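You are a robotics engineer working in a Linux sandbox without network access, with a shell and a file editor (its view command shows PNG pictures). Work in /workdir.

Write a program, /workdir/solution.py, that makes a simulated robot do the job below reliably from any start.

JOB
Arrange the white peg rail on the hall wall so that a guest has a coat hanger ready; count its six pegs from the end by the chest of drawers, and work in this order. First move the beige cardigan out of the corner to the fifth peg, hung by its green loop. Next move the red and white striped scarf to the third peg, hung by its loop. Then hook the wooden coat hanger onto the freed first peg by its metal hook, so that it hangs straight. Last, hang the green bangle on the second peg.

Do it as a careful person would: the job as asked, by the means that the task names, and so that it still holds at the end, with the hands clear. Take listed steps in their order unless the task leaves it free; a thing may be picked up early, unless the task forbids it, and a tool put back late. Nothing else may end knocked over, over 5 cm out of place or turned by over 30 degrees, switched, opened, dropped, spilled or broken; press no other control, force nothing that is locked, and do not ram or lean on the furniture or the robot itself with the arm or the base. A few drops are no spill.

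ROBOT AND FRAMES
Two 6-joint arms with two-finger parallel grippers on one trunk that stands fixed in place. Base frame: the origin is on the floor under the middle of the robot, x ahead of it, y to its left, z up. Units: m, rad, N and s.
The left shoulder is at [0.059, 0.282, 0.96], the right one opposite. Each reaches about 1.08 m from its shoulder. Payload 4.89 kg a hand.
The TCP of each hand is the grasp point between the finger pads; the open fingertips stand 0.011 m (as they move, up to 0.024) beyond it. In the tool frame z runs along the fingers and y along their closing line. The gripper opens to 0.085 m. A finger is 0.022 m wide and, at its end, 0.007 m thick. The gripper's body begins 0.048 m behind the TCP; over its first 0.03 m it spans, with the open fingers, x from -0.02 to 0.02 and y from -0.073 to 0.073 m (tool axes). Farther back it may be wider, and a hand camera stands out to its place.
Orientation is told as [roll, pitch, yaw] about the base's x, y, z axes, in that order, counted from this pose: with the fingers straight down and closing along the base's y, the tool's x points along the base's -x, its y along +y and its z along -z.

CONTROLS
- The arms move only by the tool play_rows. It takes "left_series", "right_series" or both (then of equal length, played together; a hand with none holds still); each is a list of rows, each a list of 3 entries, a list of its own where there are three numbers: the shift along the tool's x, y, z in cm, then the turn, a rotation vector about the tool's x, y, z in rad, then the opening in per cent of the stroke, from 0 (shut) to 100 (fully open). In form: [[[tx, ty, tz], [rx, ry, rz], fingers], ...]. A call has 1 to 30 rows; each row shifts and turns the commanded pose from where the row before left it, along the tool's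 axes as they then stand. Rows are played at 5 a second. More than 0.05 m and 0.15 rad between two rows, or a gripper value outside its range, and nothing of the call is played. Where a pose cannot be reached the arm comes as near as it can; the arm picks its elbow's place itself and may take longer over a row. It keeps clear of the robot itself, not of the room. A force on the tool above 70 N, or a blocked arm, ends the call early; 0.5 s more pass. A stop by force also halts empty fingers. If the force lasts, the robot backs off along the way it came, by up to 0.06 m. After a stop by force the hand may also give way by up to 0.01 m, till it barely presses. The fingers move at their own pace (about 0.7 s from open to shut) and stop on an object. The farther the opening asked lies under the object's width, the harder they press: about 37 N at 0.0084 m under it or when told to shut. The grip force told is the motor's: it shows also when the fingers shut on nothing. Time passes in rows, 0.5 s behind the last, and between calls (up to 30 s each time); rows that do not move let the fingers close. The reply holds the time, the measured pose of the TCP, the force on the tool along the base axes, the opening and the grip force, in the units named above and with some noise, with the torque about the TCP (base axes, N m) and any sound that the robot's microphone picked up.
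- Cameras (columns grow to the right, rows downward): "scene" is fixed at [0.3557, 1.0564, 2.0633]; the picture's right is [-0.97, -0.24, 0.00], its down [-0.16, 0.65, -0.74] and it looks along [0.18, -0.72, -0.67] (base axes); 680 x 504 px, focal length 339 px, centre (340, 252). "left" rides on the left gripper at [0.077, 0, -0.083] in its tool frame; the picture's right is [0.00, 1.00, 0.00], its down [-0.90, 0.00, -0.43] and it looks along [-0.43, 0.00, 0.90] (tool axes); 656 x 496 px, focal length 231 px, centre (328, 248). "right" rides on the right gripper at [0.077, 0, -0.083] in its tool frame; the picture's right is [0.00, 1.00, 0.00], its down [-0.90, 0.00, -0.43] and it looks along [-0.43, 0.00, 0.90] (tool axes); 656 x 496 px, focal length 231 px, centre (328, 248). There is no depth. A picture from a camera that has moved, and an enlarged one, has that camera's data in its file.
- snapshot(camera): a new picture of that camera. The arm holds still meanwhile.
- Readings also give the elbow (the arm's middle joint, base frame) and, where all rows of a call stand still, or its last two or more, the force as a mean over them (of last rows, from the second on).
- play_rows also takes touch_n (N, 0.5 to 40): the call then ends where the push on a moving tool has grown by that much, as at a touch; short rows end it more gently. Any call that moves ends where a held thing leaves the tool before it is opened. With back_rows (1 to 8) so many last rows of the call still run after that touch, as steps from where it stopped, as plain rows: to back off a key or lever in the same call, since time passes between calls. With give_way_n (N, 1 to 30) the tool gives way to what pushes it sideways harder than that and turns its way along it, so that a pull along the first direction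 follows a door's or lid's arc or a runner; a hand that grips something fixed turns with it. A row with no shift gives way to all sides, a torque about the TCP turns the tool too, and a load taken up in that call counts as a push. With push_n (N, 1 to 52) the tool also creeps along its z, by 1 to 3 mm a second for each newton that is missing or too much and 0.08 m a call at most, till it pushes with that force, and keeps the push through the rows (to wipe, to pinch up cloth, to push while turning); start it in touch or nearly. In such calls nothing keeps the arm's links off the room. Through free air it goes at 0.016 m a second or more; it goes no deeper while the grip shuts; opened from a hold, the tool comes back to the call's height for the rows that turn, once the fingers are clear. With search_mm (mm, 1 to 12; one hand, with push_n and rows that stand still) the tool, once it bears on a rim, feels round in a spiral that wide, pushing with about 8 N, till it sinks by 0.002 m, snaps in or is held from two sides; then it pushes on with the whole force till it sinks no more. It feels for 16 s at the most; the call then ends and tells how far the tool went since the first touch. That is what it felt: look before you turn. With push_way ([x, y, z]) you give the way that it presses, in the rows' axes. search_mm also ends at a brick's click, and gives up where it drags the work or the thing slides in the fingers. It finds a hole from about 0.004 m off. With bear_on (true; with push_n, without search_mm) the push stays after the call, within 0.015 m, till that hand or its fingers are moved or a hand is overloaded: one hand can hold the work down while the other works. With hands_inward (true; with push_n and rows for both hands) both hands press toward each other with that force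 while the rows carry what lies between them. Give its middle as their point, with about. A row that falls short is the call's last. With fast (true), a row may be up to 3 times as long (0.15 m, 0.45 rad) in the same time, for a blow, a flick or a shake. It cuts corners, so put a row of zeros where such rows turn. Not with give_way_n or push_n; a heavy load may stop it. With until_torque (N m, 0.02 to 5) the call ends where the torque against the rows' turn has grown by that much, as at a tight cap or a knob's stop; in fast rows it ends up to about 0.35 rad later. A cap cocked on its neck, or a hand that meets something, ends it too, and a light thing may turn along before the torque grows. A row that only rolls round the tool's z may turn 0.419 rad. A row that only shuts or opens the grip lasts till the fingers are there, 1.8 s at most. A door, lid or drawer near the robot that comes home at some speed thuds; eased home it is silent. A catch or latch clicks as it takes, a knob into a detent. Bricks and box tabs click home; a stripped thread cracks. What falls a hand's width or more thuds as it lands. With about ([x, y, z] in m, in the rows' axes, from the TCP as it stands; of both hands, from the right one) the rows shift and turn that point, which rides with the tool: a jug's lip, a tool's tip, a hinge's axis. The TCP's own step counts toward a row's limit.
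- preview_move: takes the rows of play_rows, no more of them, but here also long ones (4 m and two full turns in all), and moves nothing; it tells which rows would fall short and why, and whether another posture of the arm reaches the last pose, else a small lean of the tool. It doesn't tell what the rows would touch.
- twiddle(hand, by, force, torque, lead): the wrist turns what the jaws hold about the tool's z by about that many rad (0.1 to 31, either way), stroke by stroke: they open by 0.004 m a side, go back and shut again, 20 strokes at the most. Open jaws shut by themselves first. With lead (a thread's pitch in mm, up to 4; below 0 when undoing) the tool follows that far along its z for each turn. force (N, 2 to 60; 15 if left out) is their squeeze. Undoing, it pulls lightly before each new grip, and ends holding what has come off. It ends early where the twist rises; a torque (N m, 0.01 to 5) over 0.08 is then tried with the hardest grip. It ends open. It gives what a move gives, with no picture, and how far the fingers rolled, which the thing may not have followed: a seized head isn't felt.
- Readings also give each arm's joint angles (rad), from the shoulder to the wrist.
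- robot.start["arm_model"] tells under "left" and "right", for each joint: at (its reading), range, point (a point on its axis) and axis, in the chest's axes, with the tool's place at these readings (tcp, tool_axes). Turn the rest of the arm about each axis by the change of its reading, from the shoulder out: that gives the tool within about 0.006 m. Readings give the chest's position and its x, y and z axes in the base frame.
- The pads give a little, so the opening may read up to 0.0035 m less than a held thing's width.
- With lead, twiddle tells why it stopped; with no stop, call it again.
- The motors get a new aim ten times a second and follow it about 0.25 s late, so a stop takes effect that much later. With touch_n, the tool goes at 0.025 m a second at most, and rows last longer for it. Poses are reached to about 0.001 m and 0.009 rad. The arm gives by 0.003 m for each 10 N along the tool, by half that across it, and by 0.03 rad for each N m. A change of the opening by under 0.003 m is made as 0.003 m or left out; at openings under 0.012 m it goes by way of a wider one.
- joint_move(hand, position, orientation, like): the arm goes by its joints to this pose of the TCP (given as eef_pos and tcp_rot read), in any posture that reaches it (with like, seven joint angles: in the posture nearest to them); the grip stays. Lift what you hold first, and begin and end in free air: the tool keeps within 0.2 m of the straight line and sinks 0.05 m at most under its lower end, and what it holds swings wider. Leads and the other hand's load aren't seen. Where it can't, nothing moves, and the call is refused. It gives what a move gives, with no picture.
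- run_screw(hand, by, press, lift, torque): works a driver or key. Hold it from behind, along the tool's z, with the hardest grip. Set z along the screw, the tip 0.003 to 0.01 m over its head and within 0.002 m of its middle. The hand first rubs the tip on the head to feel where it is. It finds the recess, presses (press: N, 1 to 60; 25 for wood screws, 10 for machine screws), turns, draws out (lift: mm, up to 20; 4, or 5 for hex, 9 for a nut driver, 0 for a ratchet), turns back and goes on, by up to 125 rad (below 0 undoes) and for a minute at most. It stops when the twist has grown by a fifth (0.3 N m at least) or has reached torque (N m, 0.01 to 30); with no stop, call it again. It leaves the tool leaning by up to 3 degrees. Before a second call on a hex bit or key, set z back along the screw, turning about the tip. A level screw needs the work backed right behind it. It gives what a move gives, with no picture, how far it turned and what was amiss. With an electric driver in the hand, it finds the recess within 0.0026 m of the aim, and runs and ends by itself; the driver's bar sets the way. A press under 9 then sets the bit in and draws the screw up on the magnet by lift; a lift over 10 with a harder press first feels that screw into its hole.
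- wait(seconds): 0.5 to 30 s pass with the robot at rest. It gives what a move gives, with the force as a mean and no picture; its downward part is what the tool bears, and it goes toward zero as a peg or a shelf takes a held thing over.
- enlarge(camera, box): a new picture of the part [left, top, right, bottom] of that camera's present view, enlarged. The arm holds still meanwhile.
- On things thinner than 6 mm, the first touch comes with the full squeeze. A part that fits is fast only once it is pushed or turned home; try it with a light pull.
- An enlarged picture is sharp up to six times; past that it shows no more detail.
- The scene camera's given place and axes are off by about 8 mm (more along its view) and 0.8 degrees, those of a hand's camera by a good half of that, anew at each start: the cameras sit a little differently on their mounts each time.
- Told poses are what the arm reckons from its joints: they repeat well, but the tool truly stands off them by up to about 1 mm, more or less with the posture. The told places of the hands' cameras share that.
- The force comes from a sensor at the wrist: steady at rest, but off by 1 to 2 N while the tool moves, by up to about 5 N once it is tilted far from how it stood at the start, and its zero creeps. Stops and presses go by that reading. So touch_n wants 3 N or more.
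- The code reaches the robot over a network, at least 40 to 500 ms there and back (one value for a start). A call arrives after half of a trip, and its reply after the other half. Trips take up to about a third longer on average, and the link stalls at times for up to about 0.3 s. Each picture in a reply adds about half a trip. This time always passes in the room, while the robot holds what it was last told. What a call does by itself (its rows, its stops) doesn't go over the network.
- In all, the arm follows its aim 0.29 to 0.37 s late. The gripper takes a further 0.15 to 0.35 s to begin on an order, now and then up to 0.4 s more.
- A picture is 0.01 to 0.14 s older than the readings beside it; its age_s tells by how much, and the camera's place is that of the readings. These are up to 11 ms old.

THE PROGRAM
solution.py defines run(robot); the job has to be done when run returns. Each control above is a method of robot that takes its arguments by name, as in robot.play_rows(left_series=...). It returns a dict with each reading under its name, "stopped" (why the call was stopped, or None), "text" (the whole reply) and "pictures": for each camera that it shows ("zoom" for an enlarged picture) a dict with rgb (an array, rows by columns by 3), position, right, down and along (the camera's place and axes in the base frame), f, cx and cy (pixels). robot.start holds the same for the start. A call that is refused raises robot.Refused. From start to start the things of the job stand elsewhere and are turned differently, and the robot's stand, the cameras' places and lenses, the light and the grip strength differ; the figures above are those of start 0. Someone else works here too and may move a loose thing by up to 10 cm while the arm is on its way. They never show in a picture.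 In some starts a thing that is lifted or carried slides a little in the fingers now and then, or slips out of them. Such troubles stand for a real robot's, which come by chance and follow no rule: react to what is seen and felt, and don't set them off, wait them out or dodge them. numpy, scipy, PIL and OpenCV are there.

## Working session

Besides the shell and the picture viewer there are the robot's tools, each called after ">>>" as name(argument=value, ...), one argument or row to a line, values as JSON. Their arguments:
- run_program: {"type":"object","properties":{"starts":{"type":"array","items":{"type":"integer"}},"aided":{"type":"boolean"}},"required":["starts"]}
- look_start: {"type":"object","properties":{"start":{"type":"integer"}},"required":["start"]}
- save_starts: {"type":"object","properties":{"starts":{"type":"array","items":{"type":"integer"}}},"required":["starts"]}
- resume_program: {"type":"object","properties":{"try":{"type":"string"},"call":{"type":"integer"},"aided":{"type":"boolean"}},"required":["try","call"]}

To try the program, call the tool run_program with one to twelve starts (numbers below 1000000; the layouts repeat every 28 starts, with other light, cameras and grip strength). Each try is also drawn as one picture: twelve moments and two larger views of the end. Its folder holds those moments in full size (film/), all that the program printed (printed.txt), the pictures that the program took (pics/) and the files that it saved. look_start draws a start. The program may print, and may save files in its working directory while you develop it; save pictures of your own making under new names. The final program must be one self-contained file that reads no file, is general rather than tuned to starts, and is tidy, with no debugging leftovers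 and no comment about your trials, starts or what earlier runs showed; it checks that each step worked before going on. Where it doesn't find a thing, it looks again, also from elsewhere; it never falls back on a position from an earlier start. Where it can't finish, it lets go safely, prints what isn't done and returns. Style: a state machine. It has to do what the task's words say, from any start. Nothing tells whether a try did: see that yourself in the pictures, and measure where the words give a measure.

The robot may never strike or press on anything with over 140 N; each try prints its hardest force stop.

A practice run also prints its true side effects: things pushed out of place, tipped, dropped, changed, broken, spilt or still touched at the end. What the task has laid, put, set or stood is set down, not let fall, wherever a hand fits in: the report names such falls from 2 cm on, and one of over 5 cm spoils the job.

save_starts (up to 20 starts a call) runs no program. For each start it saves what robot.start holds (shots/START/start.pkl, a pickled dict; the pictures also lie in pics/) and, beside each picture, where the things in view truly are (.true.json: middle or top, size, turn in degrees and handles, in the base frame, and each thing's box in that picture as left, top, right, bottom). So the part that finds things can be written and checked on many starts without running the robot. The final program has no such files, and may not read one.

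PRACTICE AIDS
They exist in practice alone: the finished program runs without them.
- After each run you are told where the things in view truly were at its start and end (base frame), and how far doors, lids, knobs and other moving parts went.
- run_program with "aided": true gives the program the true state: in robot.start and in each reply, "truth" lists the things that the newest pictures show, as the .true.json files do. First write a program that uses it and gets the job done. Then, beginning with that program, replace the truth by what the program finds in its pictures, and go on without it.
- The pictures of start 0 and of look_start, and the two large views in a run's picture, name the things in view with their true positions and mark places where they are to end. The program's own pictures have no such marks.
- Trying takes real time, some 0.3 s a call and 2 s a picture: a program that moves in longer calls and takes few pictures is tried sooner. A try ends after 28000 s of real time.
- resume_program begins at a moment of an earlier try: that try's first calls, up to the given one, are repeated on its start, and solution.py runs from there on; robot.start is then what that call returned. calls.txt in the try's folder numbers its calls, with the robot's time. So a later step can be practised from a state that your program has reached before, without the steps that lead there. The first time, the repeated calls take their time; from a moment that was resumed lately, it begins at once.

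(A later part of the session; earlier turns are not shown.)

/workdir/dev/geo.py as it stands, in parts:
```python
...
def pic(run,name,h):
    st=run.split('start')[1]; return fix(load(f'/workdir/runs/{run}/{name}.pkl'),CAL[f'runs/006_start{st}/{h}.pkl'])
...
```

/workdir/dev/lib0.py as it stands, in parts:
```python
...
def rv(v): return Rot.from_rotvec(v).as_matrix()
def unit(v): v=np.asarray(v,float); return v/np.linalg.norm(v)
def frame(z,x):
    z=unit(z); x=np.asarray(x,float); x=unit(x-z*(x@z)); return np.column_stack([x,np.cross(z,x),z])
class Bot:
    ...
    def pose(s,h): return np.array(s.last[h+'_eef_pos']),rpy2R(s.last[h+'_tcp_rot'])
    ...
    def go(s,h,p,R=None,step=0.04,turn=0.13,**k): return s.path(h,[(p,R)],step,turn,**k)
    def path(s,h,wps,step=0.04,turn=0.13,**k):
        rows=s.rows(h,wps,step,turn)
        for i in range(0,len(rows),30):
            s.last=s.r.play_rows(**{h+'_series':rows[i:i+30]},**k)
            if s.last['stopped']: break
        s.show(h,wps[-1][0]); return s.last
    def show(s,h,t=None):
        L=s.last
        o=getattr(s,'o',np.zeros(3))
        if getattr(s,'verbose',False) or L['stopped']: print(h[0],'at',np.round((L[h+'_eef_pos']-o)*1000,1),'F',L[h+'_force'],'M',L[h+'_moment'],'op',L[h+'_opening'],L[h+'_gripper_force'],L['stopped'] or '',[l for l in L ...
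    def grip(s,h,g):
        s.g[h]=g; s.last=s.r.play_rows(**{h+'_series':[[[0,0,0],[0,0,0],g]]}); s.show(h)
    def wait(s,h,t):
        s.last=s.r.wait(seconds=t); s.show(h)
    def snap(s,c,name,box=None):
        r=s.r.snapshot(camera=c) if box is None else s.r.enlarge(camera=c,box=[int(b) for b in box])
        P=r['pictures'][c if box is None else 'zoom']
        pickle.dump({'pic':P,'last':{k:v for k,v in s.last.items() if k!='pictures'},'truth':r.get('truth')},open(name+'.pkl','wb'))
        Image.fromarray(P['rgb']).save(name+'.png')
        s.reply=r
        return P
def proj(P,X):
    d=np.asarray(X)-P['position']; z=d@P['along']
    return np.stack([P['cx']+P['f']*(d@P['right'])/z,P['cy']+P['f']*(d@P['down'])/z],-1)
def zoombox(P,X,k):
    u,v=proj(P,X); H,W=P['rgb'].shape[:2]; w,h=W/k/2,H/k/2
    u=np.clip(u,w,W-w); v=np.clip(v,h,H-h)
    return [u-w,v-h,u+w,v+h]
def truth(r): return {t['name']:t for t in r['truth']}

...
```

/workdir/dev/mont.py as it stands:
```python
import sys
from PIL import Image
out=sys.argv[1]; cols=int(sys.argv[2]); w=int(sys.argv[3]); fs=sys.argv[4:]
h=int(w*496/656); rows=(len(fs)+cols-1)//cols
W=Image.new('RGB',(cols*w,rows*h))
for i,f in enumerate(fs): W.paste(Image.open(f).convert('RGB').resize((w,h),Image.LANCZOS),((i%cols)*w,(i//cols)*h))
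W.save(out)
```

```bash
cd /workdir; cat >> dev/geo.py <<'E'
def ortho(P,o,ax,val,ur,zr,s,grid=20):
    u=np.arange(ur[0],ur[1],1/s); z=np.arange(zr[1],zr[0],-1/s); U,Z=np.meshgrid(u,z); V=np.full_like(U,val)
    X=np.stack([(V,U,Z),(U,V,Z),(U,Z,V)][ax],-1)/1000+o; uv=(proj(P,X)-.5).astype(np.float32)
    im=cv2.remap(P['rgb'],uv[...,0],uv[...,1],cv2.INTER_CUBIC); ov=im.copy()
    for a in range(ur[0]//grid*grid,ur[1],grid): x=int((a-ur[0])*s); cv2.line(ov,(x,0),(x,9999),(0,0,255))
    for a in range(zr[0]//grid*grid,zr[1],grid): y=int((zr[1]-a)*s); cv2.line(ov,(0,y),(9999,y),(0,0,255))
    im=cv2.addWeighted(im,.7,ov,.3,0)
    for a in range(ur[0]//grid*grid,ur[1],grid): cv2.putText(im,str(a),(int((a-ur[0])*s),12),0,.4,(0,0,255))
    for a in range(zr[0]//grid*grid,zr[1],grid): cv2.putText(im,str(a),(0,int((zr[1]-a)*s)),0,.4,(0,0,255))
    return im
E
cat > /tmp/t.py <<'E'
import sys; sys.path.insert(0,'/workdir/dev')
from geo import *
p1=np.array([.796,.1425,1.563]); p6=p1-[0,.625,0]; r='007_start1'
a=[ortho(pic(r,'az','l'),p1,1,0,(-100,60),(-130,30),3),ortho(pic('005_start1','plz0','l'),p1,0,-28,(-80,80),(-130,30),3),ortho(pic(r,'bz','r'),p6,1,0,(-100,60),(-130,30),3),ortho(pic('005_start1','prz0','r'),p6,0,-22,(-80,80),(-130,30),3)]
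b=[ortho(pic(r,'c','r'),p1,1,-50,(-240,240),(-600,50),1,50),ortho(pic(r,'d','r'),p1,0,-40,(-240,240),(-600,50),1,50),ortho(pic(r,'b','r'),p6,1,0,(-240,240),(-600,50),1,50),ortho(pic(r,'e','r'),p6,0,-40,(-240,240),(-600,50),1,50)]
Image.fromarray(np.vstack([np.hstack([i[:480,:480] for i in a]),np.hstack(b)])).save('pics/a.png')
E
python3 /tmp/t.py
```

```text
(no output)
```

View /workdir/pics/a.png

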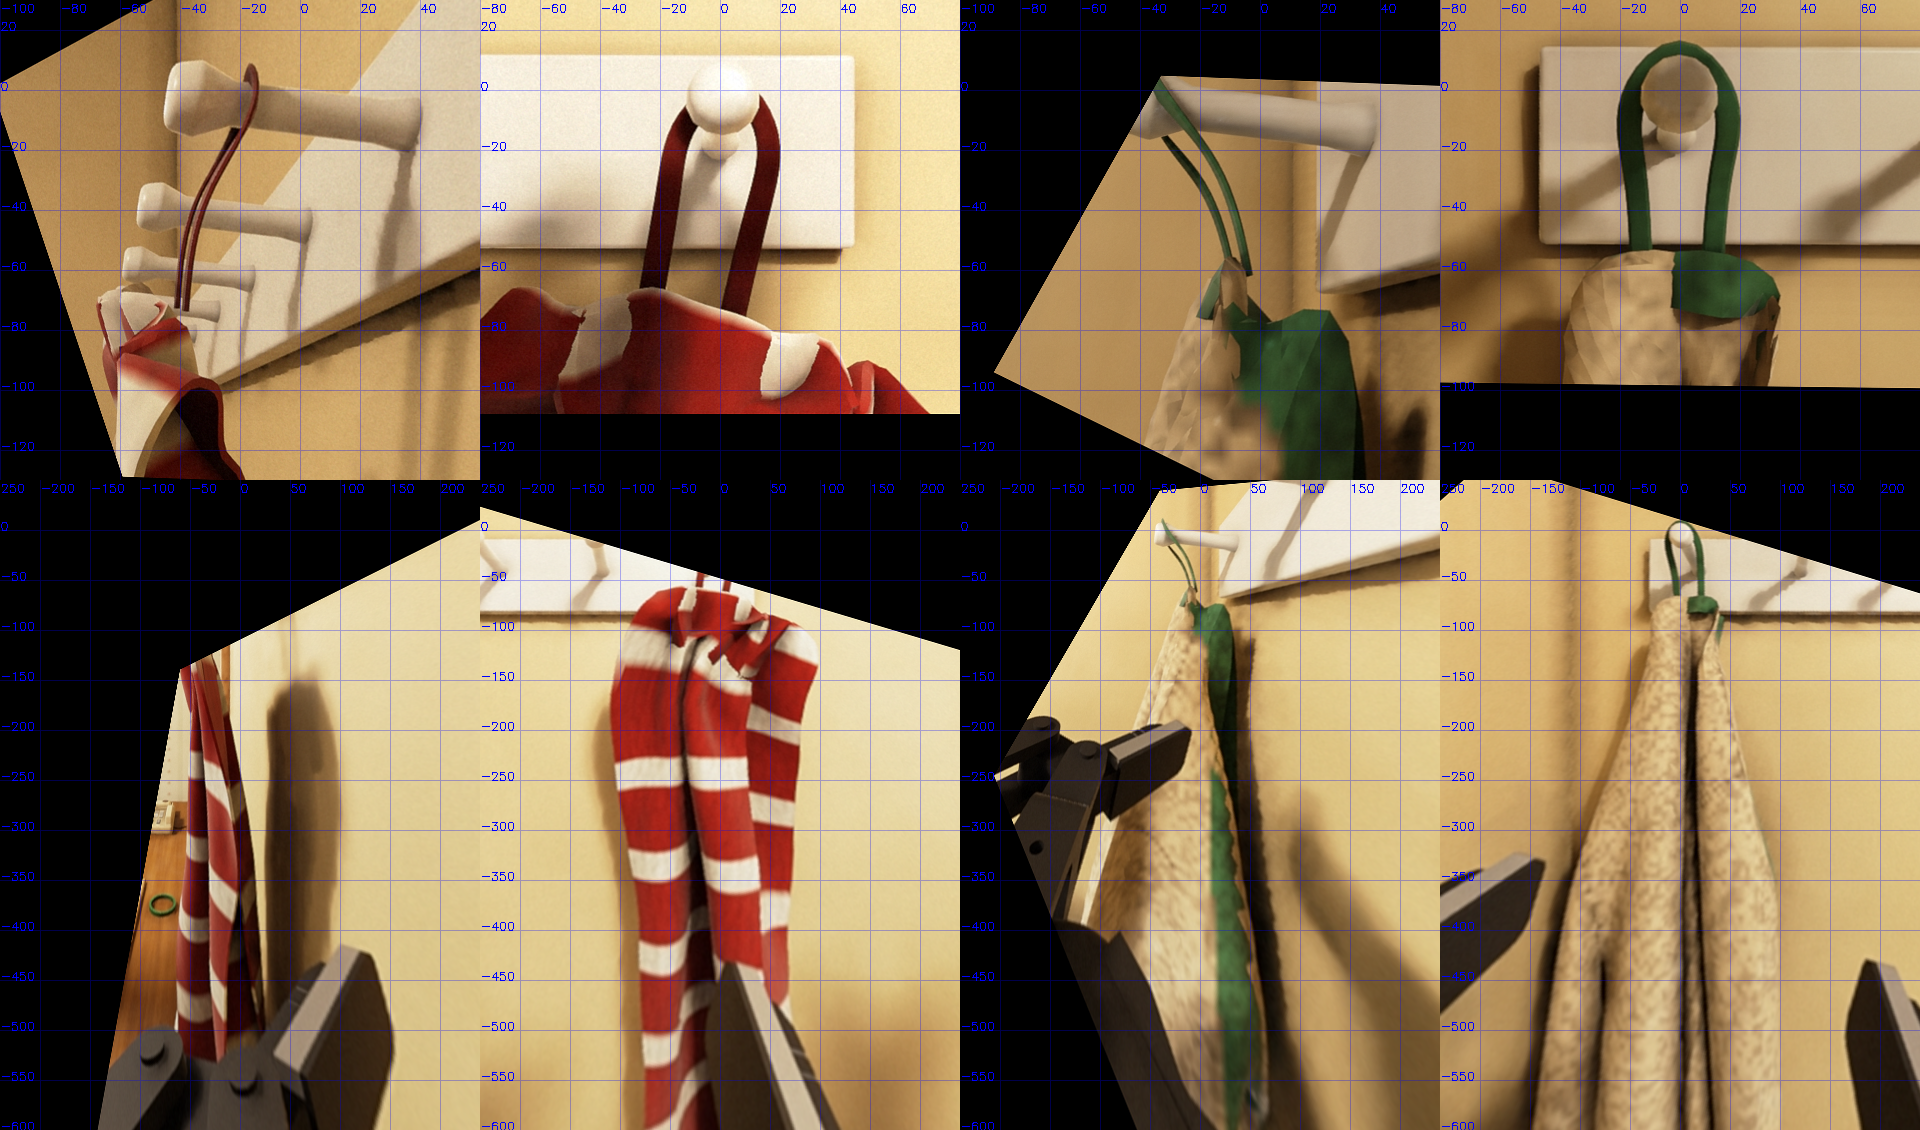

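```bash
cd /workdir; cat >> dev/lib0.py <<'E'
def aim(yaw=0,pitch=0,roll=0):
    return rv([0,0,np.radians(yaw)])@rv([0,np.radians(pitch),0])@rv([np.radians(roll),0,0])@frame([1,0,0],[0,0,-1])
def tr(b,name):
    t=truth(b.reply).get(name)
    if t: print('   truth',name,np.round((t['centre']-b.o)*1000),t['yaw'],t['tilt'],t['foot_top_z'],np.round((np.array(t.get('handles',[b.o]))-b.o)*1000))
def mm(*a): return np.array(a)/1000
E
cat > dev/e5.py <<'E'
def run(robot):
    b=Bot(robot); T=truth(robot.start)
    p1=np.array(T['left peg rail hook']['top'])-[0,.0005,0]
    peg=[p1+[0,-0.125*i,0] for i in range(6)]; o=b.o=peg[5]
    R=aim(-10); h='right'
    b.path(h,[([0.42,-0.36,1.3],None),(o+mm(-150,25,-42),R)]); b.verbose=True
    b.grip(h,60); b.go(h,o+mm(-70,10,-42),R);b.wait(h,.5)
    b.go(h,o+mm(-18,1.5,-42),R,touch_n=5); b.wait(h,.5)
    P=b.snap(h,'a'); tr(b,'cardigan')
    b.grip(h,0); b.wait(h,.5); P=b.snap(h,'b'); tr(b,'cardigan')
    b.go(h,o+mm(-18,1.5,-35),R,step=0.002); b.wait(h,.5); P=b.snap(h,'c'); tr(b,'cardigan')
    for x in (-24,-30,-36,-50):
        b.go(h,o+mm(x,1.5,-35),R,step=0.002,touch_n=5); b.wait(h,.5)
    P=b.snap(h,'d'); tr(b,'cardigan')
    S=robot.start['pictures']['scene']; b.snap('scene','e',zoombox(S,o+mm(-30,0,-40),8))
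E
cat dev/lib0.py dev/e5.py > solution.py
```

```text
(no output)
```

>>> run_program(
  starts=[1],
  aided=true,
)

```text
start 1: the program ran to its end; ended at 36 s after 23 calls; force stops 0; side effects: cardigan on hook is still touched; picture: runs/008_start1/film.png
truly, at the start (base frame, m): cardigan middle [0.751, -0.51, 1.118], turned 86.0 degrees; fifth peg rail hook top [0.796, -0.357, 1.563], turned -90.0 degrees; scarf middle [0.783, 0.132, 1.116], turned -90.0 degrees; third peg rail hook top [0.796, -0.107, 1.563], turned -90.0 degrees; wooden hanger middle [0.489, 0.52, 0.807], turned 90.0 degrees; left peg rail hook top [0.796, 0.143, 1.563], turned -90.0 degrees; bangle middle [0.667, 0.617, 0.806], turned -21.0 degrees; second peg rail hook top [0.796, 0.018, 1.563], turned -90.0 degrees
truly, at the end (base frame, m): cardigan middle [0.744, -0.483, 1.122], turned 68.0 degrees; fifth peg rail hook top [0.796, -0.357, 1.563], turned -90.0 degrees; scarf middle [0.783, 0.132, 1.116], turned -90.0 degrees; third peg rail hook top [0.796, -0.107, 1.563], turned -90.0 degrees; wooden hanger middle [0.489, 0.52, 0.807], turned 90.0 degrees; left peg rail hook top [0.796, 0.143, 1.563], turned -90.0 degrees; bangle middle [0.667, 0.617, 0.806], turned -21.0 degrees; second peg rail hook top [0.796, 0.018, 1.563], turned -90.0 degrees
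-0.39, 0.48] op 0.0144 27.7  
r at [-50.6  15.2 -39.2] F [2.8, 17.9, 1.0] M [-0.64, -0.4, 0.44] op 0.0144 28.6  
   truth cardigan [ -41.  -53. -448.] 92.0 98 [0.656, 1.573] [[ 21. -15. -74.]]
r at [-28.6   7.9 -28.1] F [-16.5, 30.9, 5.6] M [-0.3, -0.32, 0.51] op 0.012 27.4  
r at [-28.4   7.9 -28.2] F [-16.1, 31.2, 5.6] M [-0.29, -0.31, 0.5] op 0.012 28.0  
   truth cardigan [ -50.  -14. -439.] 71.0 97 [0.665, 1.583] [[ 29. -38. -63.]]
r at [-27.8   8.9 -28. ] F [-1.7, 9.6, -0.7] M [-0.27, -0.39, 0.11] op 0.0113 27.9 stopped in row 4 (right hand): the force on the tool changed by as much as was asked; the commanded pose now lies on the row's line, as far along as the tool got ["stopped in row 4 (right hand): the force on the tool changed by as much as was asked; the commanded pose now lies on the row's line, as far along as the tool got"]
r at [-27.6   9.3 -28. ] F [-1.7, 9.3, -0.2] M [-0.27, -0.32, 0.1] op 0.0108 27.8  
r at [-27.4  10.2 -27.5] F [-1.1, 8.7, -2.6] M [-0.26, -0.33, 0.03] op 0.0103 27.2 stopped in row 3 (right hand): the force on the tool changed by as much as was asked; the commanded pose now lies on the row's line, as far along as the tool got ["stopped in row 3 (right hand): the force on the tool changed by as much as was asked; the commanded pose now lies on the row's line, as far along as the tool got"]
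r at [-27.1  11.2 -27.2] F [-1.1, 8.3, -2.0] M [-0.27, -0.4, 0.09] op 0.0101 28.1  
r at [-26.9  11.6 -26.7] F [-1.0, 7.8, -2.4] M [-0.26, -0.3, 0.05] op 0.0096 27.4 stopped in row 3 (right hand): the force on the tool changed by as much as was asked; the commanded pose now lies on the row's line, as far along as the tool got ["stopped in row 3 (right hand): the force on the tool changed by as much as was asked; the commanded pose now lies on the row's line, as far along as the tool got"]
r at [-26.9  11.7 -26.6] F [-3.9, 9.2, -2.6] M [-0.28, -0.32, 0.08] op 0.0096 27.5  
r at [-26.8  12.5 -26.7] F [-1.1, 4.7, -2.3] M [-0.25, -0.28, 0.03] op 0.0091 28.0 stopped in row 3 (right hand): the force on the tool changed by as much as was asked; the commanded pose now lies on the row's line, as far along as the tool got ["stopped in row 3 (right hand): the force on the tool changed by as much as was asked; the commanded pose now lies on the row's line, as far along as the tool got"]
r at [-26.8  12.7 -26.6] F [0.2, 4.9, -1.9] M [-0.23, -0.29, 0.07] op 0.0091 28.2  
   truth cardigan [ -52.   -0. -441.] 68.0 99 [0.664, 1.58] [[ 28. -31. -68.]]
```

```bash
cd /workdir/runs/008_start1; python3 ../../dev/mont.py ../../pics/a.png 3 560 [a-e].png
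```

```text
(no output)
```

View /workdir/pics/a.png

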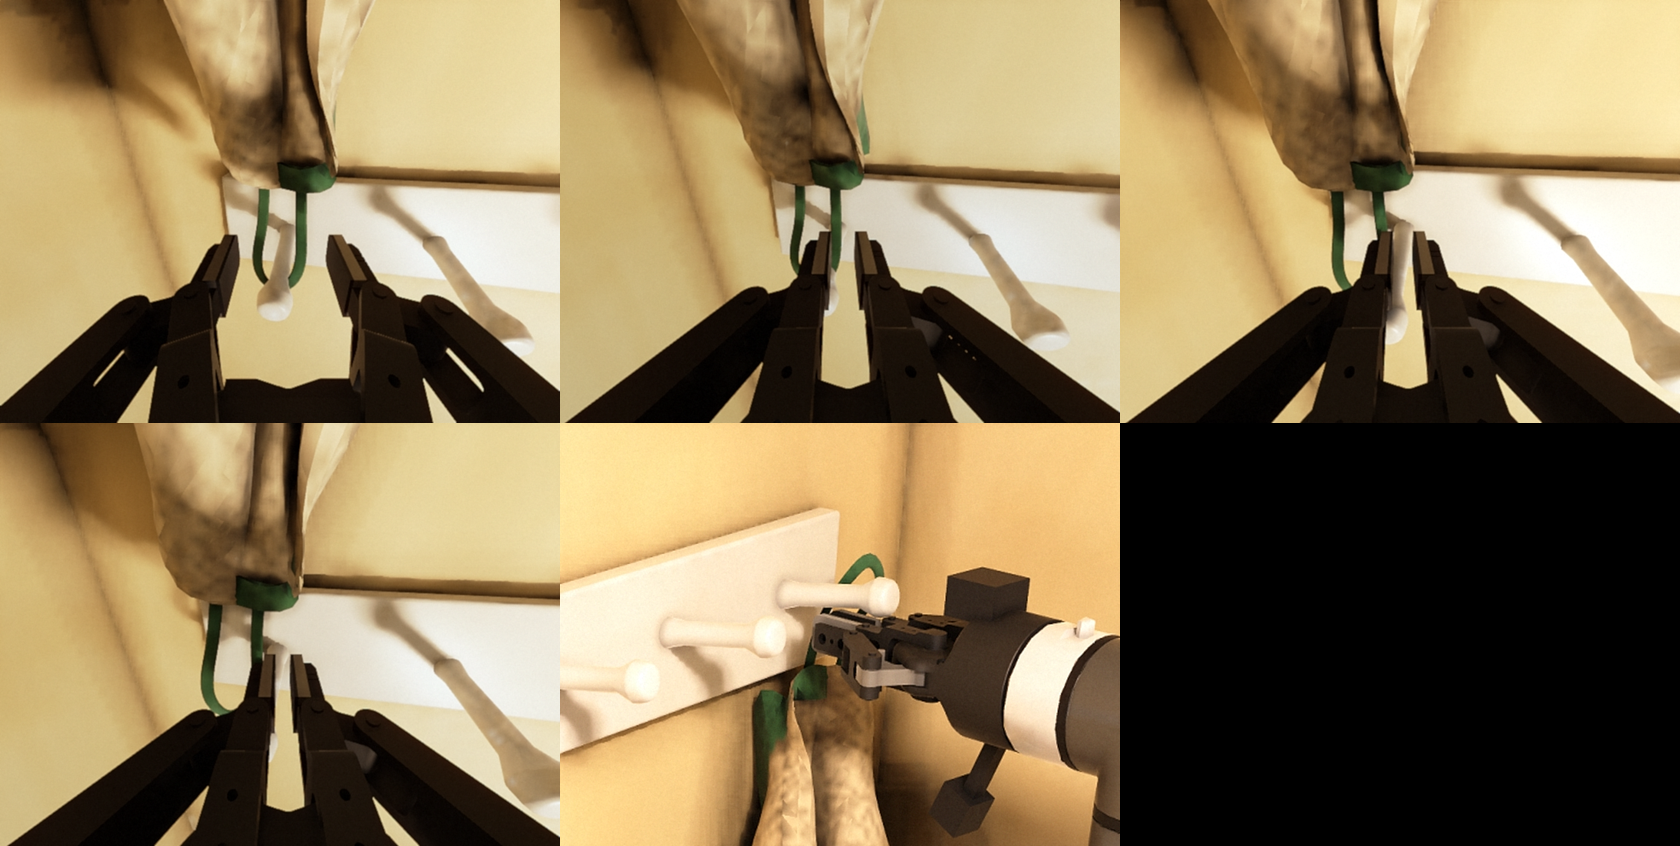

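```bash
cd /workdir; head -9 runs/008_start1/printed.txt | cut -c1-170; sed -i "s/L\['stopped'\] or '',\[l for/(L['stopped'] or '')[:95],[l for/; s/('left','right','chest','time')/('left','right','chest','time','stopped')/" dev/lib0.py
```

```text
r at [-150.4   24.6  -42.8] F [0.2, 1.4, -2.3] M [0.0, -0.33, -0.11] op 0.0511 0.1  
r at [-70.2  10.6 -41.6] F [-0.2, 1.4, -2.9] M [-0.02, -0.42, -0.08] op 0.0511 0.2  
r at [-70.3  10.7 -41.6] F [-0.1, 1.5, -2.7] M [-0.01, -0.4, -0.09] op 0.0511 0.0  
r at [-50.5   7.5 -41.4] F [0.9, 2.1, -2.8] M [-0.02, -0.42, -0.07] op 0.0511 0.6 stopped in row 2 (right hand): the force on the tool changed by as much as was asked; th
r at [-50.6   7.4 -41.5] F [0.6, 2.3, -2.2] M [0.0, -0.42, -0.09] op 0.0511 0.6  
   truth cardigan [ -43.  -39. -451.] 88.0 97 [0.653, 1.572] [[ 21.  -6. -75.]]
r at [-50.6  15.2 -39.3] F [2.8, 17.7, 0.9] M [-0.63, -0.39, 0.48] op 0.0144 27.7  
r at [-50.6  15.2 -39.2] F [2.8, 17.9, 1.0] M [-0.64, -0.4, 0.44] op 0.0144 28.6  
   truth cardigan [ -41.  -53. -448.] 92.0 98 [0.656, 1.573] [[ 21. -15. -74.]]
```

```bash
cd /workdir; cat > dev/e5.py <<'E'
def run(robot):
    b=Bot(robot); T=truth(robot.start)
    p1=np.array(T['left peg rail hook']['top'])-[0,.0005,0]
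    peg=[p1+[0,-0.125*i,0] for i in range(6)]; o=b.o=peg[5]
    R=aim(-10); h='right'; g=o+mm(0,-4,-78); z=R[:,2]
    b.path(h,[([0.42,-0.36,1.3],None),(g-z*0.15,R),(g-z*0.08,R)]); b.verbose=True
    for d in (0.05,0.025,0):
        b.go(h,g-z*d,R,touch_n=4); b.snap(h,'a'); tr(b,'cardigan')
        if b.last['stopped']: break
    b.grip(h,0); P=b.snap(h,'b'); tr(b,'cardigan')
    b.go(h,b.pose(h)[0]+mm(0,0,12),R,step=0.003); b.wait(h,.5); P=b.snap(h,'c'); tr(b,'cardigan')
    b.verbose=False;o=b.o=peg[0]
    R=aim(-10); h='left'; g=o+mm(-50,0,-80); z=R[:,2]
    b.path(h,[(g-z*0.2,R),(g-z*0.08,R)]); b.verbose=True
    for d in (0.05,0.025,0):
        b.go(h,g-z*d,R,touch_n=4); b.snap(h,'d'); tr(b,'scarf')
        if b.last['stopped']: break
    b.grip(h,0); P=b.snap(h,'e'); tr(b,'scarf')
    b.go(h,b.pose(h)[0]+mm(0,0,15),R,step=0.003); b.wait(h,.5); P=b.snap(h,'f'); tr(b,'scarf')
E
cat dev/lib0.py dev/e5.py > solution.py
```

```text
(no output)
```

>>> run_program(
  starts=[1],
  aided=true,
)

```text
start 1: the program ran to its end; ended at 39 s after 24 calls; force stops 0; side effects: scarf on hook is still touched; cardigan on hook is still touched; picture: runs/009_start1/film.png
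truly, at the start (base frame, m): cardigan middle [0.751, -0.51, 1.118], turned 86.0 degrees; fifth peg rail hook top [0.796, -0.357, 1.563], turned -90.0 degrees; scarf middle [0.783, 0.132, 1.116], turned -90.0 degrees; third peg rail hook top [0.796, -0.107, 1.563], turned -90.0 degrees; wooden hanger middle [0.489, 0.52, 0.807], turned 90.0 degrees; left peg rail hook top [0.796, 0.143, 1.563], turned -90.0 degrees; bangle middle [0.667, 0.617, 0.806], turned -21.0 degrees; second peg rail hook top [0.796, 0.018, 1.563], turned -90.0 degrees
truly, at the end (base frame, m): cardigan middle [0.752, -0.516, 1.123], turned 84.0 degrees; fifth peg rail hook top [0.796, -0.357, 1.563], turned -90.0 degrees; scarf middle [0.789, 0.109, 1.116], turned -91.0 degrees; third peg rail hook top [0.796, -0.107, 1.563], turned -90.0 degrees; wooden hanger middle [0.489, 0.52, 0.807], turned 90.0 degrees; left peg rail hook top [0.796, 0.143, 1.563], turned -90.0 degrees; bangle middle [0.667, 0.617, 0.806], turned -21.0 degrees; second peg rail hook top [0.796, 0.018, 1.563], turned -90.0 degrees
r at [-49.1   4.5 -78.2] F [-0.6, 1.3, -2.6] M [-0.03, -0.37, -0.06] op 0.0852 0.1  
   truth cardigan [ -45.  -27. -445.] 86.0 93 [0.658, 1.578] [[  8.  -5. -65.]]
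r at [-24.6   0.4 -77.5] F [-0.6, 1.3, -2.4] M [-0.02, -0.35, -0.05] op 0.0852 0.0  
   truth cardigan [ -45.  -27. -445.] 86.0 93 [0.658, 1.578] [[  8.  -5. -65.]]
r at [  0.  -4. -78.] F [-0.3, 1.4, -2.7] M [-0.02, -0.4, -0.1] op 0.0852 0.0  
   truth cardigan [ -45.  -27. -445.] 86.0 93 [0.658, 1.578] [[  8.  -5. -65.]]
r at [ -0.5  -3.8 -77.8] F [-0.5, 1.2, 0.0] M [-0.01, -0.32, -0.06] op 0.0775 27.7  
   truth cardigan [ -47.  -26. -445.] 85.0 93 [0.658, 1.578] [[  8.  -6. -65.]]
r at [  0.8  -4.2 -66.6] F [0.0, 1.0, -6.9] M [0.03, -0.49, -0.05] op 0.0773 27.1  
r at [  0.7  -4.2 -66.5] F [-0.2, 1.1, -6.7] M [0.03, -0.45, -0.06] op 0.0773 27.0  
   truth cardigan [ -44.  -32. -439.] 84.0 86 [0.664, 1.584] [[  7.  -5. -53.]]
l at [-98.    8.8 -79.3] F [-3.5, 1.8, 1.3] M [-0.03, 0.27, -0.1] op 0.0852 0.1  
   truth scarf [ -13.  -10. -447.] -90.0 103 [0.663, 1.569] [[-53.   6. -82.]]
l at [-74.8   4.4 -80.4] F [-2.8, 1.7, 1.3] M [-0.01, 0.29, -0.1] op 0.0852 0.1  
   truth scarf [  -7.   -8. -448.] -92.0 105 [0.662, 1.568] [[-44.   8. -84.]]
l at [-50.1   0.1 -80.6] F [-3.2, 1.7, 1.1] M [-0.03, 0.26, -0.05] op 0.0852 0.0  
   truth scarf [  -4.   -9. -451.] -94.0 107 [0.66, 1.565] [[-20.  10. -89.]]
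l at [-51.3   0.6 -80. ] F [-5.2, 3.4, 2.4] M [-0.01, 0.37, -0.03] op 0.0 21.2  
   truth scarf [   0.  -37. -449.] -91.0 105 [0.66, 1.568] [[-14. -12. -86.]]
l at [-51.    0.5 -65.8] F [-7.0, 3.6, -0.7] M [-0.03, 0.28, -0.09] op 0.0 20.9  
l at [-51.    0.6 -65.7] F [-7.0, 3.5, -0.3] M [-0.03, 0.28, -0.07] op 0.0 21.4  
   truth scarf [  -7.  -33. -447.] -91.0 95 [0.663, 1.568] [[-17. -11. -78.]]
```

```bash
cd /workdir/runs/009_start1; python3 ../../dev/mont.py ../../pics/a.png 3 500 [a-f].png
```

```text
(no output)
```

View /workdir/pics/a.png

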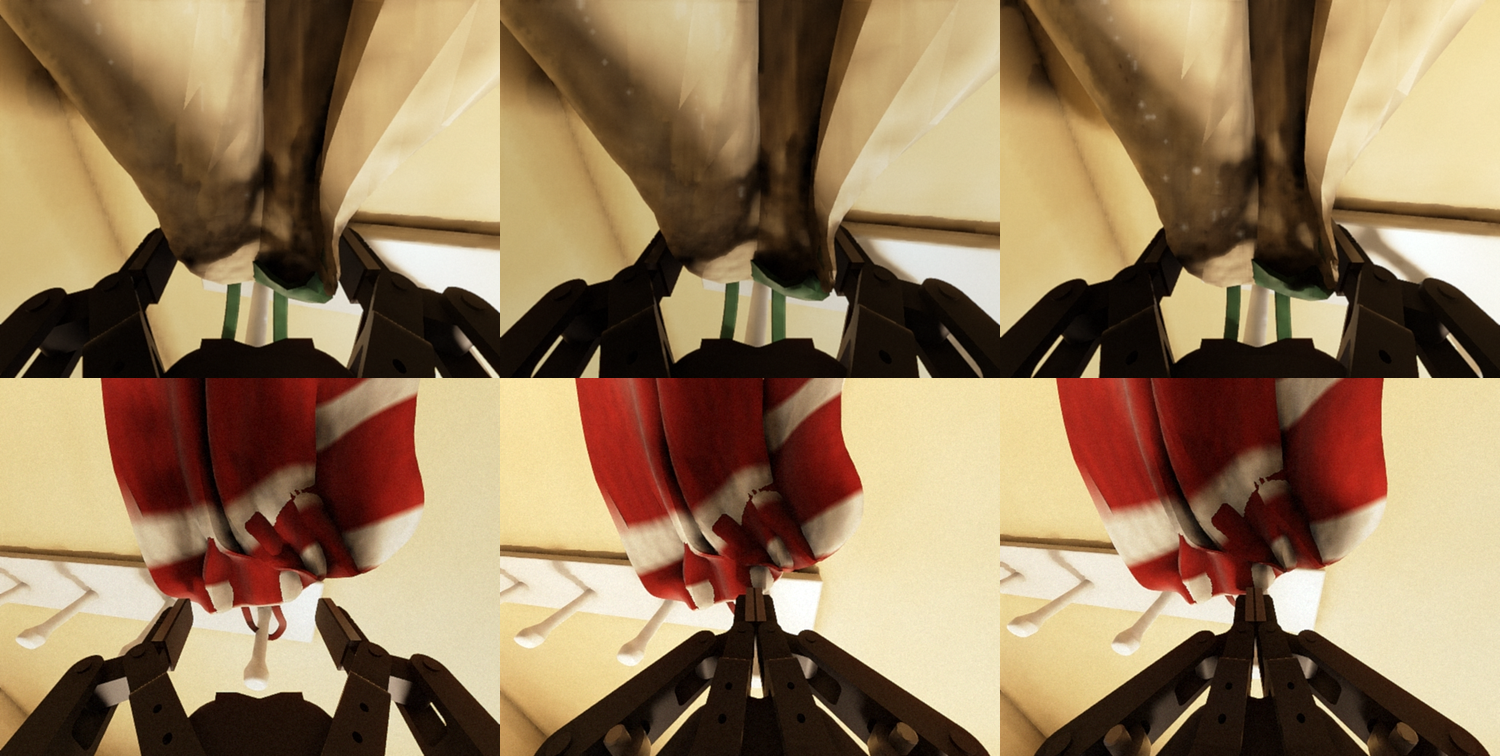

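```bash
cd /workdir; cat > dev/e5.py <<'E'
def run(robot):
    b=Bot(robot); T=truth(robot.start); S=robot.start['pictures']['scene']
    p1=np.array(T['left peg rail hook']['top'])-[0,.0005,0]
    peg=[p1+[0,-0.125*i,0] for i in range(6)]
    o=b.o=peg[0]
    R=aim(0); h='left'; g=o+mm(-35,-3,-45); z=R[:,2]
    b.path(h,[(g-z*0.2,R),(g-z*0.08,R)]); b.verbose=True
    for d in (0.04,0.02,0):
        b.go(h,g-z*d,R,touch_n=4); b.snap(h,'a'); tr(b,'scarf')
        if b.last['stopped']: break
    for op in (85,70,55,40,0):
        b.grip(h,op); P=b.snap(h,'b'); tr(b,'scarf')
    b.go(h,b.pose(h)[0]+mm(0,0,15),R,step=0.003); b.wait(h,.5); P=b.snap(h,'c'); tr(b,'scarf')
    b.snap('scene','d',zoombox(S,o+mm(-30,0,-60),5))
    b.go(h,b.pose(h)[0]+mm(-60,0,0),R,touch_n=4); b.wait(h,.5); P=b.snap(h,'e'); tr(b,'scarf')
    b.snap('scene','f',zoombox(S,o+mm(-30,0,-60),5))
E
cat dev/lib0.py dev/e5.py > solution.py
```

```text
(no output)
```

>>> run_program(
  starts=[1],
  aided=true,
)

```text
start 1: the program ran to its end; ended at 34 s after 25 calls; force stops 0; side effects: none; picture: runs/010_start1/film.png
truly, at the start (base frame, m): cardigan middle [0.751, -0.51, 1.118], turned 86.0 degrees; fifth peg rail hook top [0.796, -0.357, 1.563], turned -90.0 degrees; scarf middle [0.783, 0.132, 1.116], turned -90.0 degrees; third peg rail hook top [0.796, -0.107, 1.563], turned -90.0 degrees; wooden hanger middle [0.489, 0.52, 0.807], turned 90.0 degrees; left peg rail hook top [0.796, 0.143, 1.563], turned -90.0 degrees; bangle middle [0.667, 0.617, 0.806], turned -21.0 degrees; second peg rail hook top [0.796, 0.018, 1.563], turned -90.0 degrees
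truly, at the end (base frame, m): cardigan middle [0.751, -0.51, 1.118], turned 86.0 degrees; fifth peg rail hook top [0.796, -0.357, 1.563], turned -90.0 degrees; scarf middle [0.789, 0.137, 1.113], turned -88.0 degrees; third peg rail hook top [0.796, -0.107, 1.563], turned -90.0 degrees; wooden hanger middle [0.489, 0.52, 0.807], turned 90.0 degrees; left peg rail hook top [0.796, 0.143, 1.563], turned -90.0 degrees; bangle middle [0.667, 0.617, 0.806], turned -21.0 degrees; second peg rail hook top [0.796, 0.018, 1.563], turned -90.0 degrees
l at [-74.5  -2.8 -45.4] F [-3.1, 1.4, 1.9] M [-0.09, 0.35, -0.12] op 0.0852 0.2  
   truth scarf [ -13.  -10. -447.] -90.0 103 [0.663, 1.569] [[-53.   6. -82.]]
l at [-55.3  -3.4 -44.5] F [-4.3, 1.0, 1.3] M [-0.09, 0.22, -0.08] op 0.0852 0.1  
   truth scarf [  -9.   -7. -448.] -87.0 106 [0.663, 1.567] [[-41.   8. -85.]]
l at [-35.6  -3.2 -45.8] F [-3.9, 1.4, 2.2] M [-0.09, 0.34, -0.19] op 0.0852 0.1  
   truth scarf [  -3.   -3. -449.] -83.0 108 [0.663, 1.566] [[-29.  11. -88.]]
l at [-35.   -2.5 -45.4] F [-3.6, 1.5, 2.1] M [-0.1, 0.28, -0.18] op 0.0725 0.5  
   truth scarf [  -3.    1. -449.] -83.0 109 [0.664, 1.565] [[-28.  12. -88.]]
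l at [-35.2  -2.6 -45.2] F [-3.9, 1.1, 2.2] M [-0.1, 0.34, -0.17] op 0.0595 0.4  
   truth scarf [  -2.    4. -448.] -84.0 109 [0.664, 1.565] [[-26.  14. -88.]]
l at [-35.4  -2.7 -45.1] F [-3.8, 1.1, 2.1] M [-0.09, 0.29, -0.14] op 0.0468 0.3  
   truth scarf [  -1.    7. -448.] -85.0 110 [0.665, 1.565] [[-24.  16. -88.]]
l at [-35.5  -2.8 -44.9] F [-4.1, 0.8, 2.6] M [-0.09, 0.35, -0.13] op 0.0336 0.1  
   truth scarf [   0.   11. -447.] -87.0 110 [0.666, 1.565] [[-21.  18. -88.]]
l at [-35.2  -2.6 -43.8] F [-2.1, 1.4, 6.7] M [-0.09, 0.3, -0.17] op 0.0 18.2  
   truth scarf [   0.    5. -448.] -89.0 111 [0.665, 1.565] [[-19.  16. -89.]]
l at [-34.3  -2.8 -37.1] F [-3.2, 1.3, 1.7] M [-0.07, 0.33, -0.12] op 0.0 22.7 stopped in row 4 (left hand): the held thing left the tool; the commanded pose is now the measu 
l at [-34.3  -2.9 -37.1] F [-3.1, 0.7, 1.6] M [-0.08, 0.32, -0.04] op 0.0 22.3  
   truth scarf [  -7.   -5. -450.] -88.0 104 [0.661, 1.565] [[-29.  11. -87.]]
l at [-93.9  -2.1 -37.2] F [-3.2, 0.5, 1.5] M [-0.05, 0.29, 0.0] op 0.0 22.6  
l at [-93.9  -2.2 -37.2] F [-3.3, 0.8, 1.4] M [-0.04, 0.28, -0.05] op 0.0 23.0  
   truth scarf [  -7.   -5. -450.] -88.0 103 [0.661, 1.565] [[-29.  11. -86.]]
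```

```bash
cd /workdir/runs/010_start1; python3 ../../dev/mont.py ../../pics/a.png 3 500 [a-f].png
```

```text
(no output)
```

View /workdir/pics/a.png

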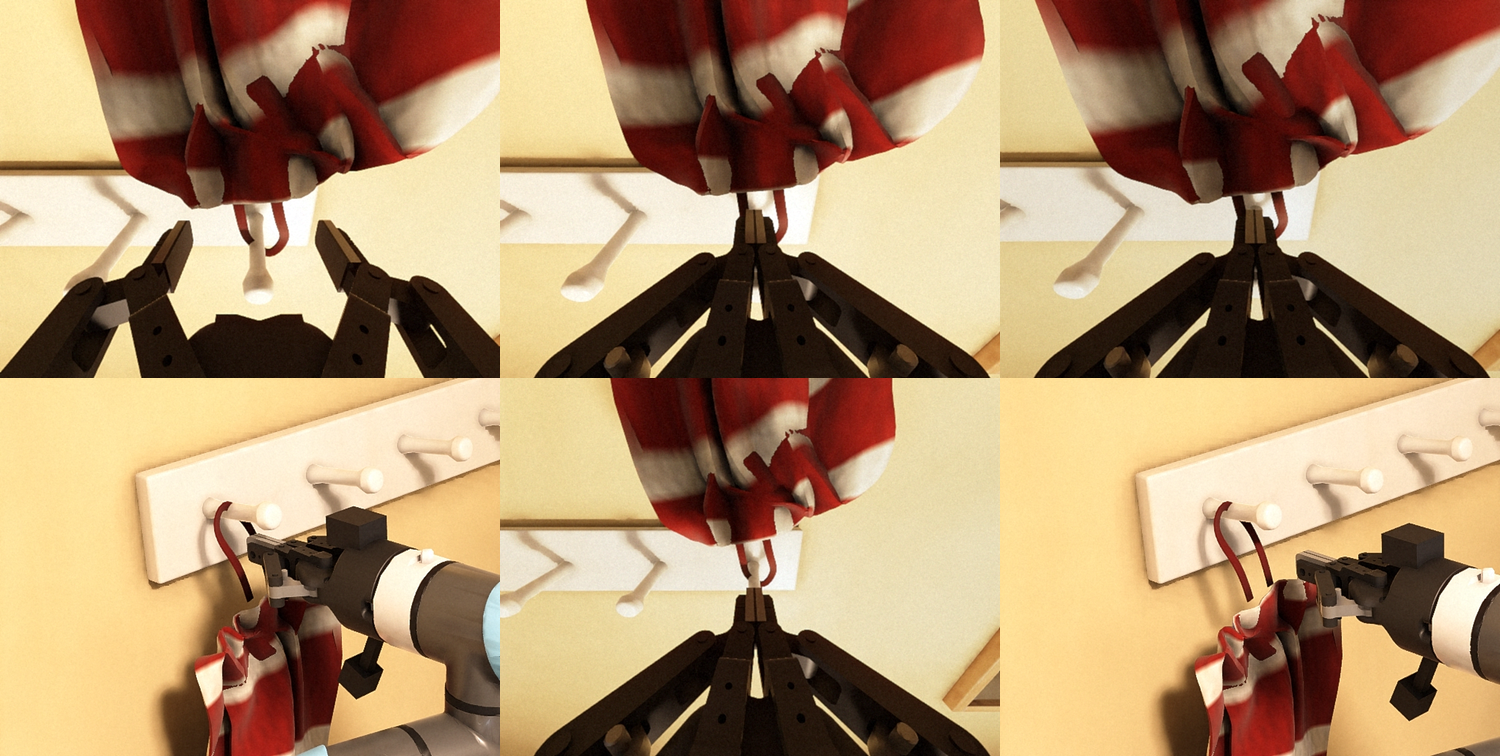

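```bash
cd /workdir; sed -i 's/g=o+mm(-35,-3,-45)/g=o+mm(-25,-4,-29)/; s/for d in (0.04,0.02,0):/for d in (0.04,0.025,0.012,0):/; s/for op in (85,70,55,40,0)/for op in (0,)/' dev/e5.py; cat dev/lib0.py dev/e5.py > solution.py
```

```text
(no output)
```

>>> run_program(
  starts=[1],
  aided=true,
)

```text
start 1: the program ran to its end; ended at 28 s after 19 calls; force stops 0; side effects: scarf on hook is still touched; picture: runs/011_start1/film.png
truly, at the start (base frame, m): cardigan middle [0.751, -0.51, 1.118], turned 86.0 degrees; fifth peg rail hook top [0.796, -0.357, 1.563], turned -90.0 degrees; scarf middle [0.783, 0.132, 1.116], turned -90.0 degrees; third peg rail hook top [0.796, -0.107, 1.563], turned -90.0 degrees; wooden hanger middle [0.489, 0.52, 0.807], turned 90.0 degrees; left peg rail hook top [0.796, 0.143, 1.563], turned -90.0 degrees; bangle middle [0.667, 0.617, 0.806], turned -21.0 degrees; second peg rail hook top [0.796, 0.018, 1.563], turned -90.0 degrees
truly, at the end (base frame, m): cardigan middle [0.751, -0.51, 1.118], turned 86.0 degrees; fifth peg rail hook top [0.796, -0.357, 1.563], turned -90.0 degrees; scarf middle [0.728, 0.136, 1.13], turned -94.0 degrees; third peg rail hook top [0.796, -0.107, 1.563], turned -90.0 degrees; wooden hanger middle [0.489, 0.52, 0.807], turned 90.0 degrees; left peg rail hook top [0.796, 0.143, 1.563], turned -90.0 degrees; bangle middle [0.667, 0.617, 0.806], turned -21.0 degrees; second peg rail hook top [0.796, 0.018, 1.563], turned -90.0 degrees
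l at [-64.6  -3.8 -29.4] F [-3.1, 1.4, 1.7] M [-0.09, 0.33, -0.14] op 0.0852 0.2  
   truth scarf [ -13.  -10. -447.] -90.0 103 [0.663, 1.569] [[-53.   6. -82.]]
l at [-49.7  -4.2 -28.4] F [-3.4, 1.3, 1.4] M [-0.08, 0.31, -0.12] op 0.0852 0.1  
   truth scarf [ -13.  -10. -447.] -90.0 103 [0.663, 1.569] [[-53.   6. -82.]]
l at [-37.3  -4.  -29.3] F [-4.0, 1.9, 1.2] M [-0.07, 0.25, -0.2] op 0.0852 0.1  
   truth scarf [ -13.  -10. -447.] -90.0 103 [0.663, 1.569] [[-53.   6. -82.]]
l at [-24.8  -3.9 -29.1] F [-3.6, 1.8, 1.6] M [-0.07, 0.31, -0.19] op 0.0852 0.1  
   truth scarf [ -13.  -10. -447.] -90.0 103 [0.663, 1.569] [[-53.   6. -82.]]
l at [-24.7  -2.9 -28.2] F [-3.7, 3.6, 4.3] M [-0.12, 0.3, -0.11] op 0.0552 26.1  
   truth scarf [  -8.  -15. -446.] -90.0 105 [0.665, 1.569] [[-45.  -2. -82.]]
l at [-24.7  -4.  -14.4] F [-3.5, 1.9, -0.3] M [-0.1, 0.3, -0.22] op 0.0523 26.8  
l at [-24.8  -4.  -14.3] F [-3.7, 2.0, -0.3] M [-0.1, 0.31, -0.23] op 0.0523 26.2  
   truth scarf [  -8.   -6. -433.] -94.0 104 [0.679, 1.581] [[-47.   3. -69.]]
l at [-85.2  -4.  -14.2] F [-2.9, 1.3, 0.5] M [-0.08, 0.39, -0.12] op 0.0523 26.9  
l at [-85.1  -4.1 -14.2] F [-3.2, 1.4, 0.3] M [-0.08, 0.37, -0.13] op 0.0523 26.9  
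   truth scarf [ -68.   -6. -433.] -94.0 104 [0.679, 1.581] [[-107.    3.  -69.]]
```

```bash
cd /workdir/runs/011_start1; python3 ../../dev/mont.py ../../pics/a.png 3 500 [a-f].png
```

```text
(no output)
```

View /workdir/pics/a.png

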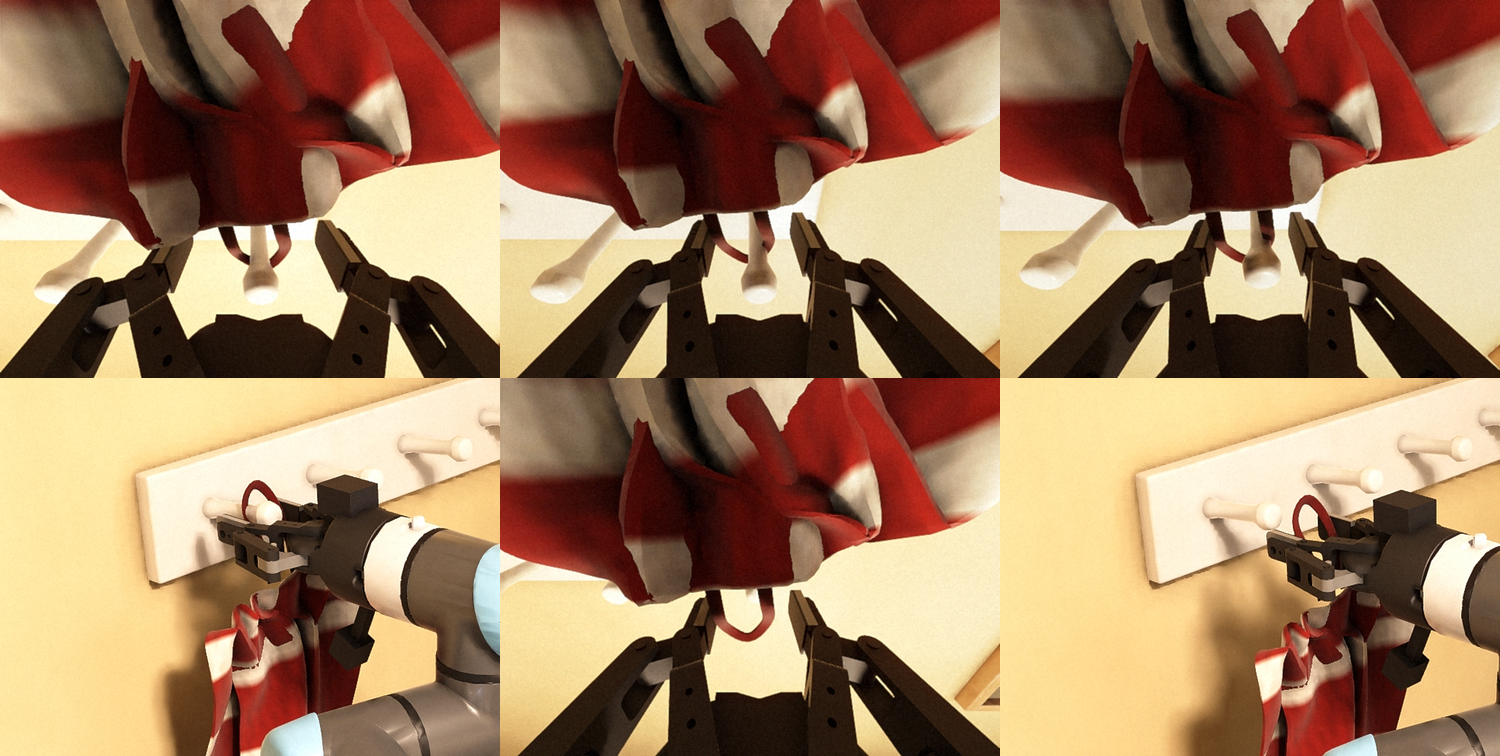

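```bash
cd /workdir; cat > /tmp/t.py <<'E'
import sys; sys.path.insert(0,'/workdir/dev')
from lib0 import *
def stretch(s,p,R):
    b=np.array([0.06,0.42*s,0.96]); z=R[:,2]; W=p-0.242*z-b; d=-0.134*s
    a=np.arctan2(W[1],W[0])-np.arcsin(d/np.hypot(*W[:2])); n=np.array([-np.sin(a),np.cos(a),0])
    return 0.817-np.linalg.norm(W-0.1*unit(np.cross(z,n))-d*n)
for x,y in [(.746,.0925),(.746,.1425),(.746,.1925),(.796,.0925),(.796,.1425),(.796,.1925),(.846,.0925),(.846,.1425),(.846,.1925),(.896,.0425)]:
    o=[]
    for s,k in((1,0),(1,1),(1,2),(-1,0),(-1,1),(-1,2)):
        c=np.array([x-.022,y-.125*k+.004,1.54]); ok=[a for a in range(0,45) if stretch(s,c-aim(-s*a,-5)[:,2]*0.004,aim(-s*a,-5))>0.005]
        o.append(f"{'L' if s>0 else 'R'}{k+1}:{ok[0] if ok else '--':>2}")
    print(x,y,*o)
E
python3 /tmp/t.py
cat > dev/e5.py <<'E'
def run(robot):
    b=Bot(robot); T=truth(robot.start); S=robot.start['pictures']['scene']
    p1=np.array(T['left peg rail hook']['top'])-[0,.0005,0]
    peg=[p1+[0,-0.125*i,0] for i in range(6)]
    for h,name,o,R,gs in(('left','scarf',peg[0],aim(0),[(-22,4,-22),(-20,4,-10),(-18,4,0),(-18,4,8)]),('right','cardigan',peg[5],aim(-10),[(-22,0,-22),(-26,0,-8),(-30,0,6),(-16,0,-34)])):
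        b.o=o; z=R[:,2]; g=o+mm(*gs[0]); b.verbose=False
        b.path(h,[([0.42,0.3 if h=='left' else -.36,1.3],None),(g-z*0.2,R),(g-z*0.08,R)])
        for i,g in enumerate(gs):
            b.go(h,o+mm(*g),R,step=0.01); b.verbose=True
            b.grip(h,0); b.verbose=False; b.reply=b.last; tr(b,name); b.snap(h,name+str(i)); tr(b,name)
            b.grip(h,100)
        b.go(h,o-z*0.15,R)
E
cat dev/lib0.py dev/e5.py > solution.py
```

```text
0.746 0.0925 L1: 0 L2: 0 L3:12 R1: 0 R2: 0 R3: 0
0.746 0.1425 L1: 0 L2: 0 L3: 0 R1:10 R2: 0 R3: 0
0.746 0.1925 L1: 0 L2: 0 L3: 0 R1:27 R2: 0 R3: 0
0.796 0.0925 L1: 0 L2: 0 L3:31 R1: 9 R2: 0 R3: 0
0.796 0.1425 L1: 0 L2: 0 L3:11 R1:26 R2: 0 R3: 0
0.796 0.1925 L1: 0 L2: 0 L3: 0 R1:-- R2: 3 R3: 0
0.846 0.0925 L1: 0 L2: 5 L3:-- R1:-- R2: 0 R3: 0
0.846 0.1425 L1: 0 L2: 0 L3:-- R1:-- R2: 3 R3: 0
0.846 0.1925 L1: 0 L2: 0 L3:12 R1:-- R2:18 R3: 0
0.896 0.0425 L1: 3 L2:-- L3:-- R1:-- R2: 0 R3: 0
```

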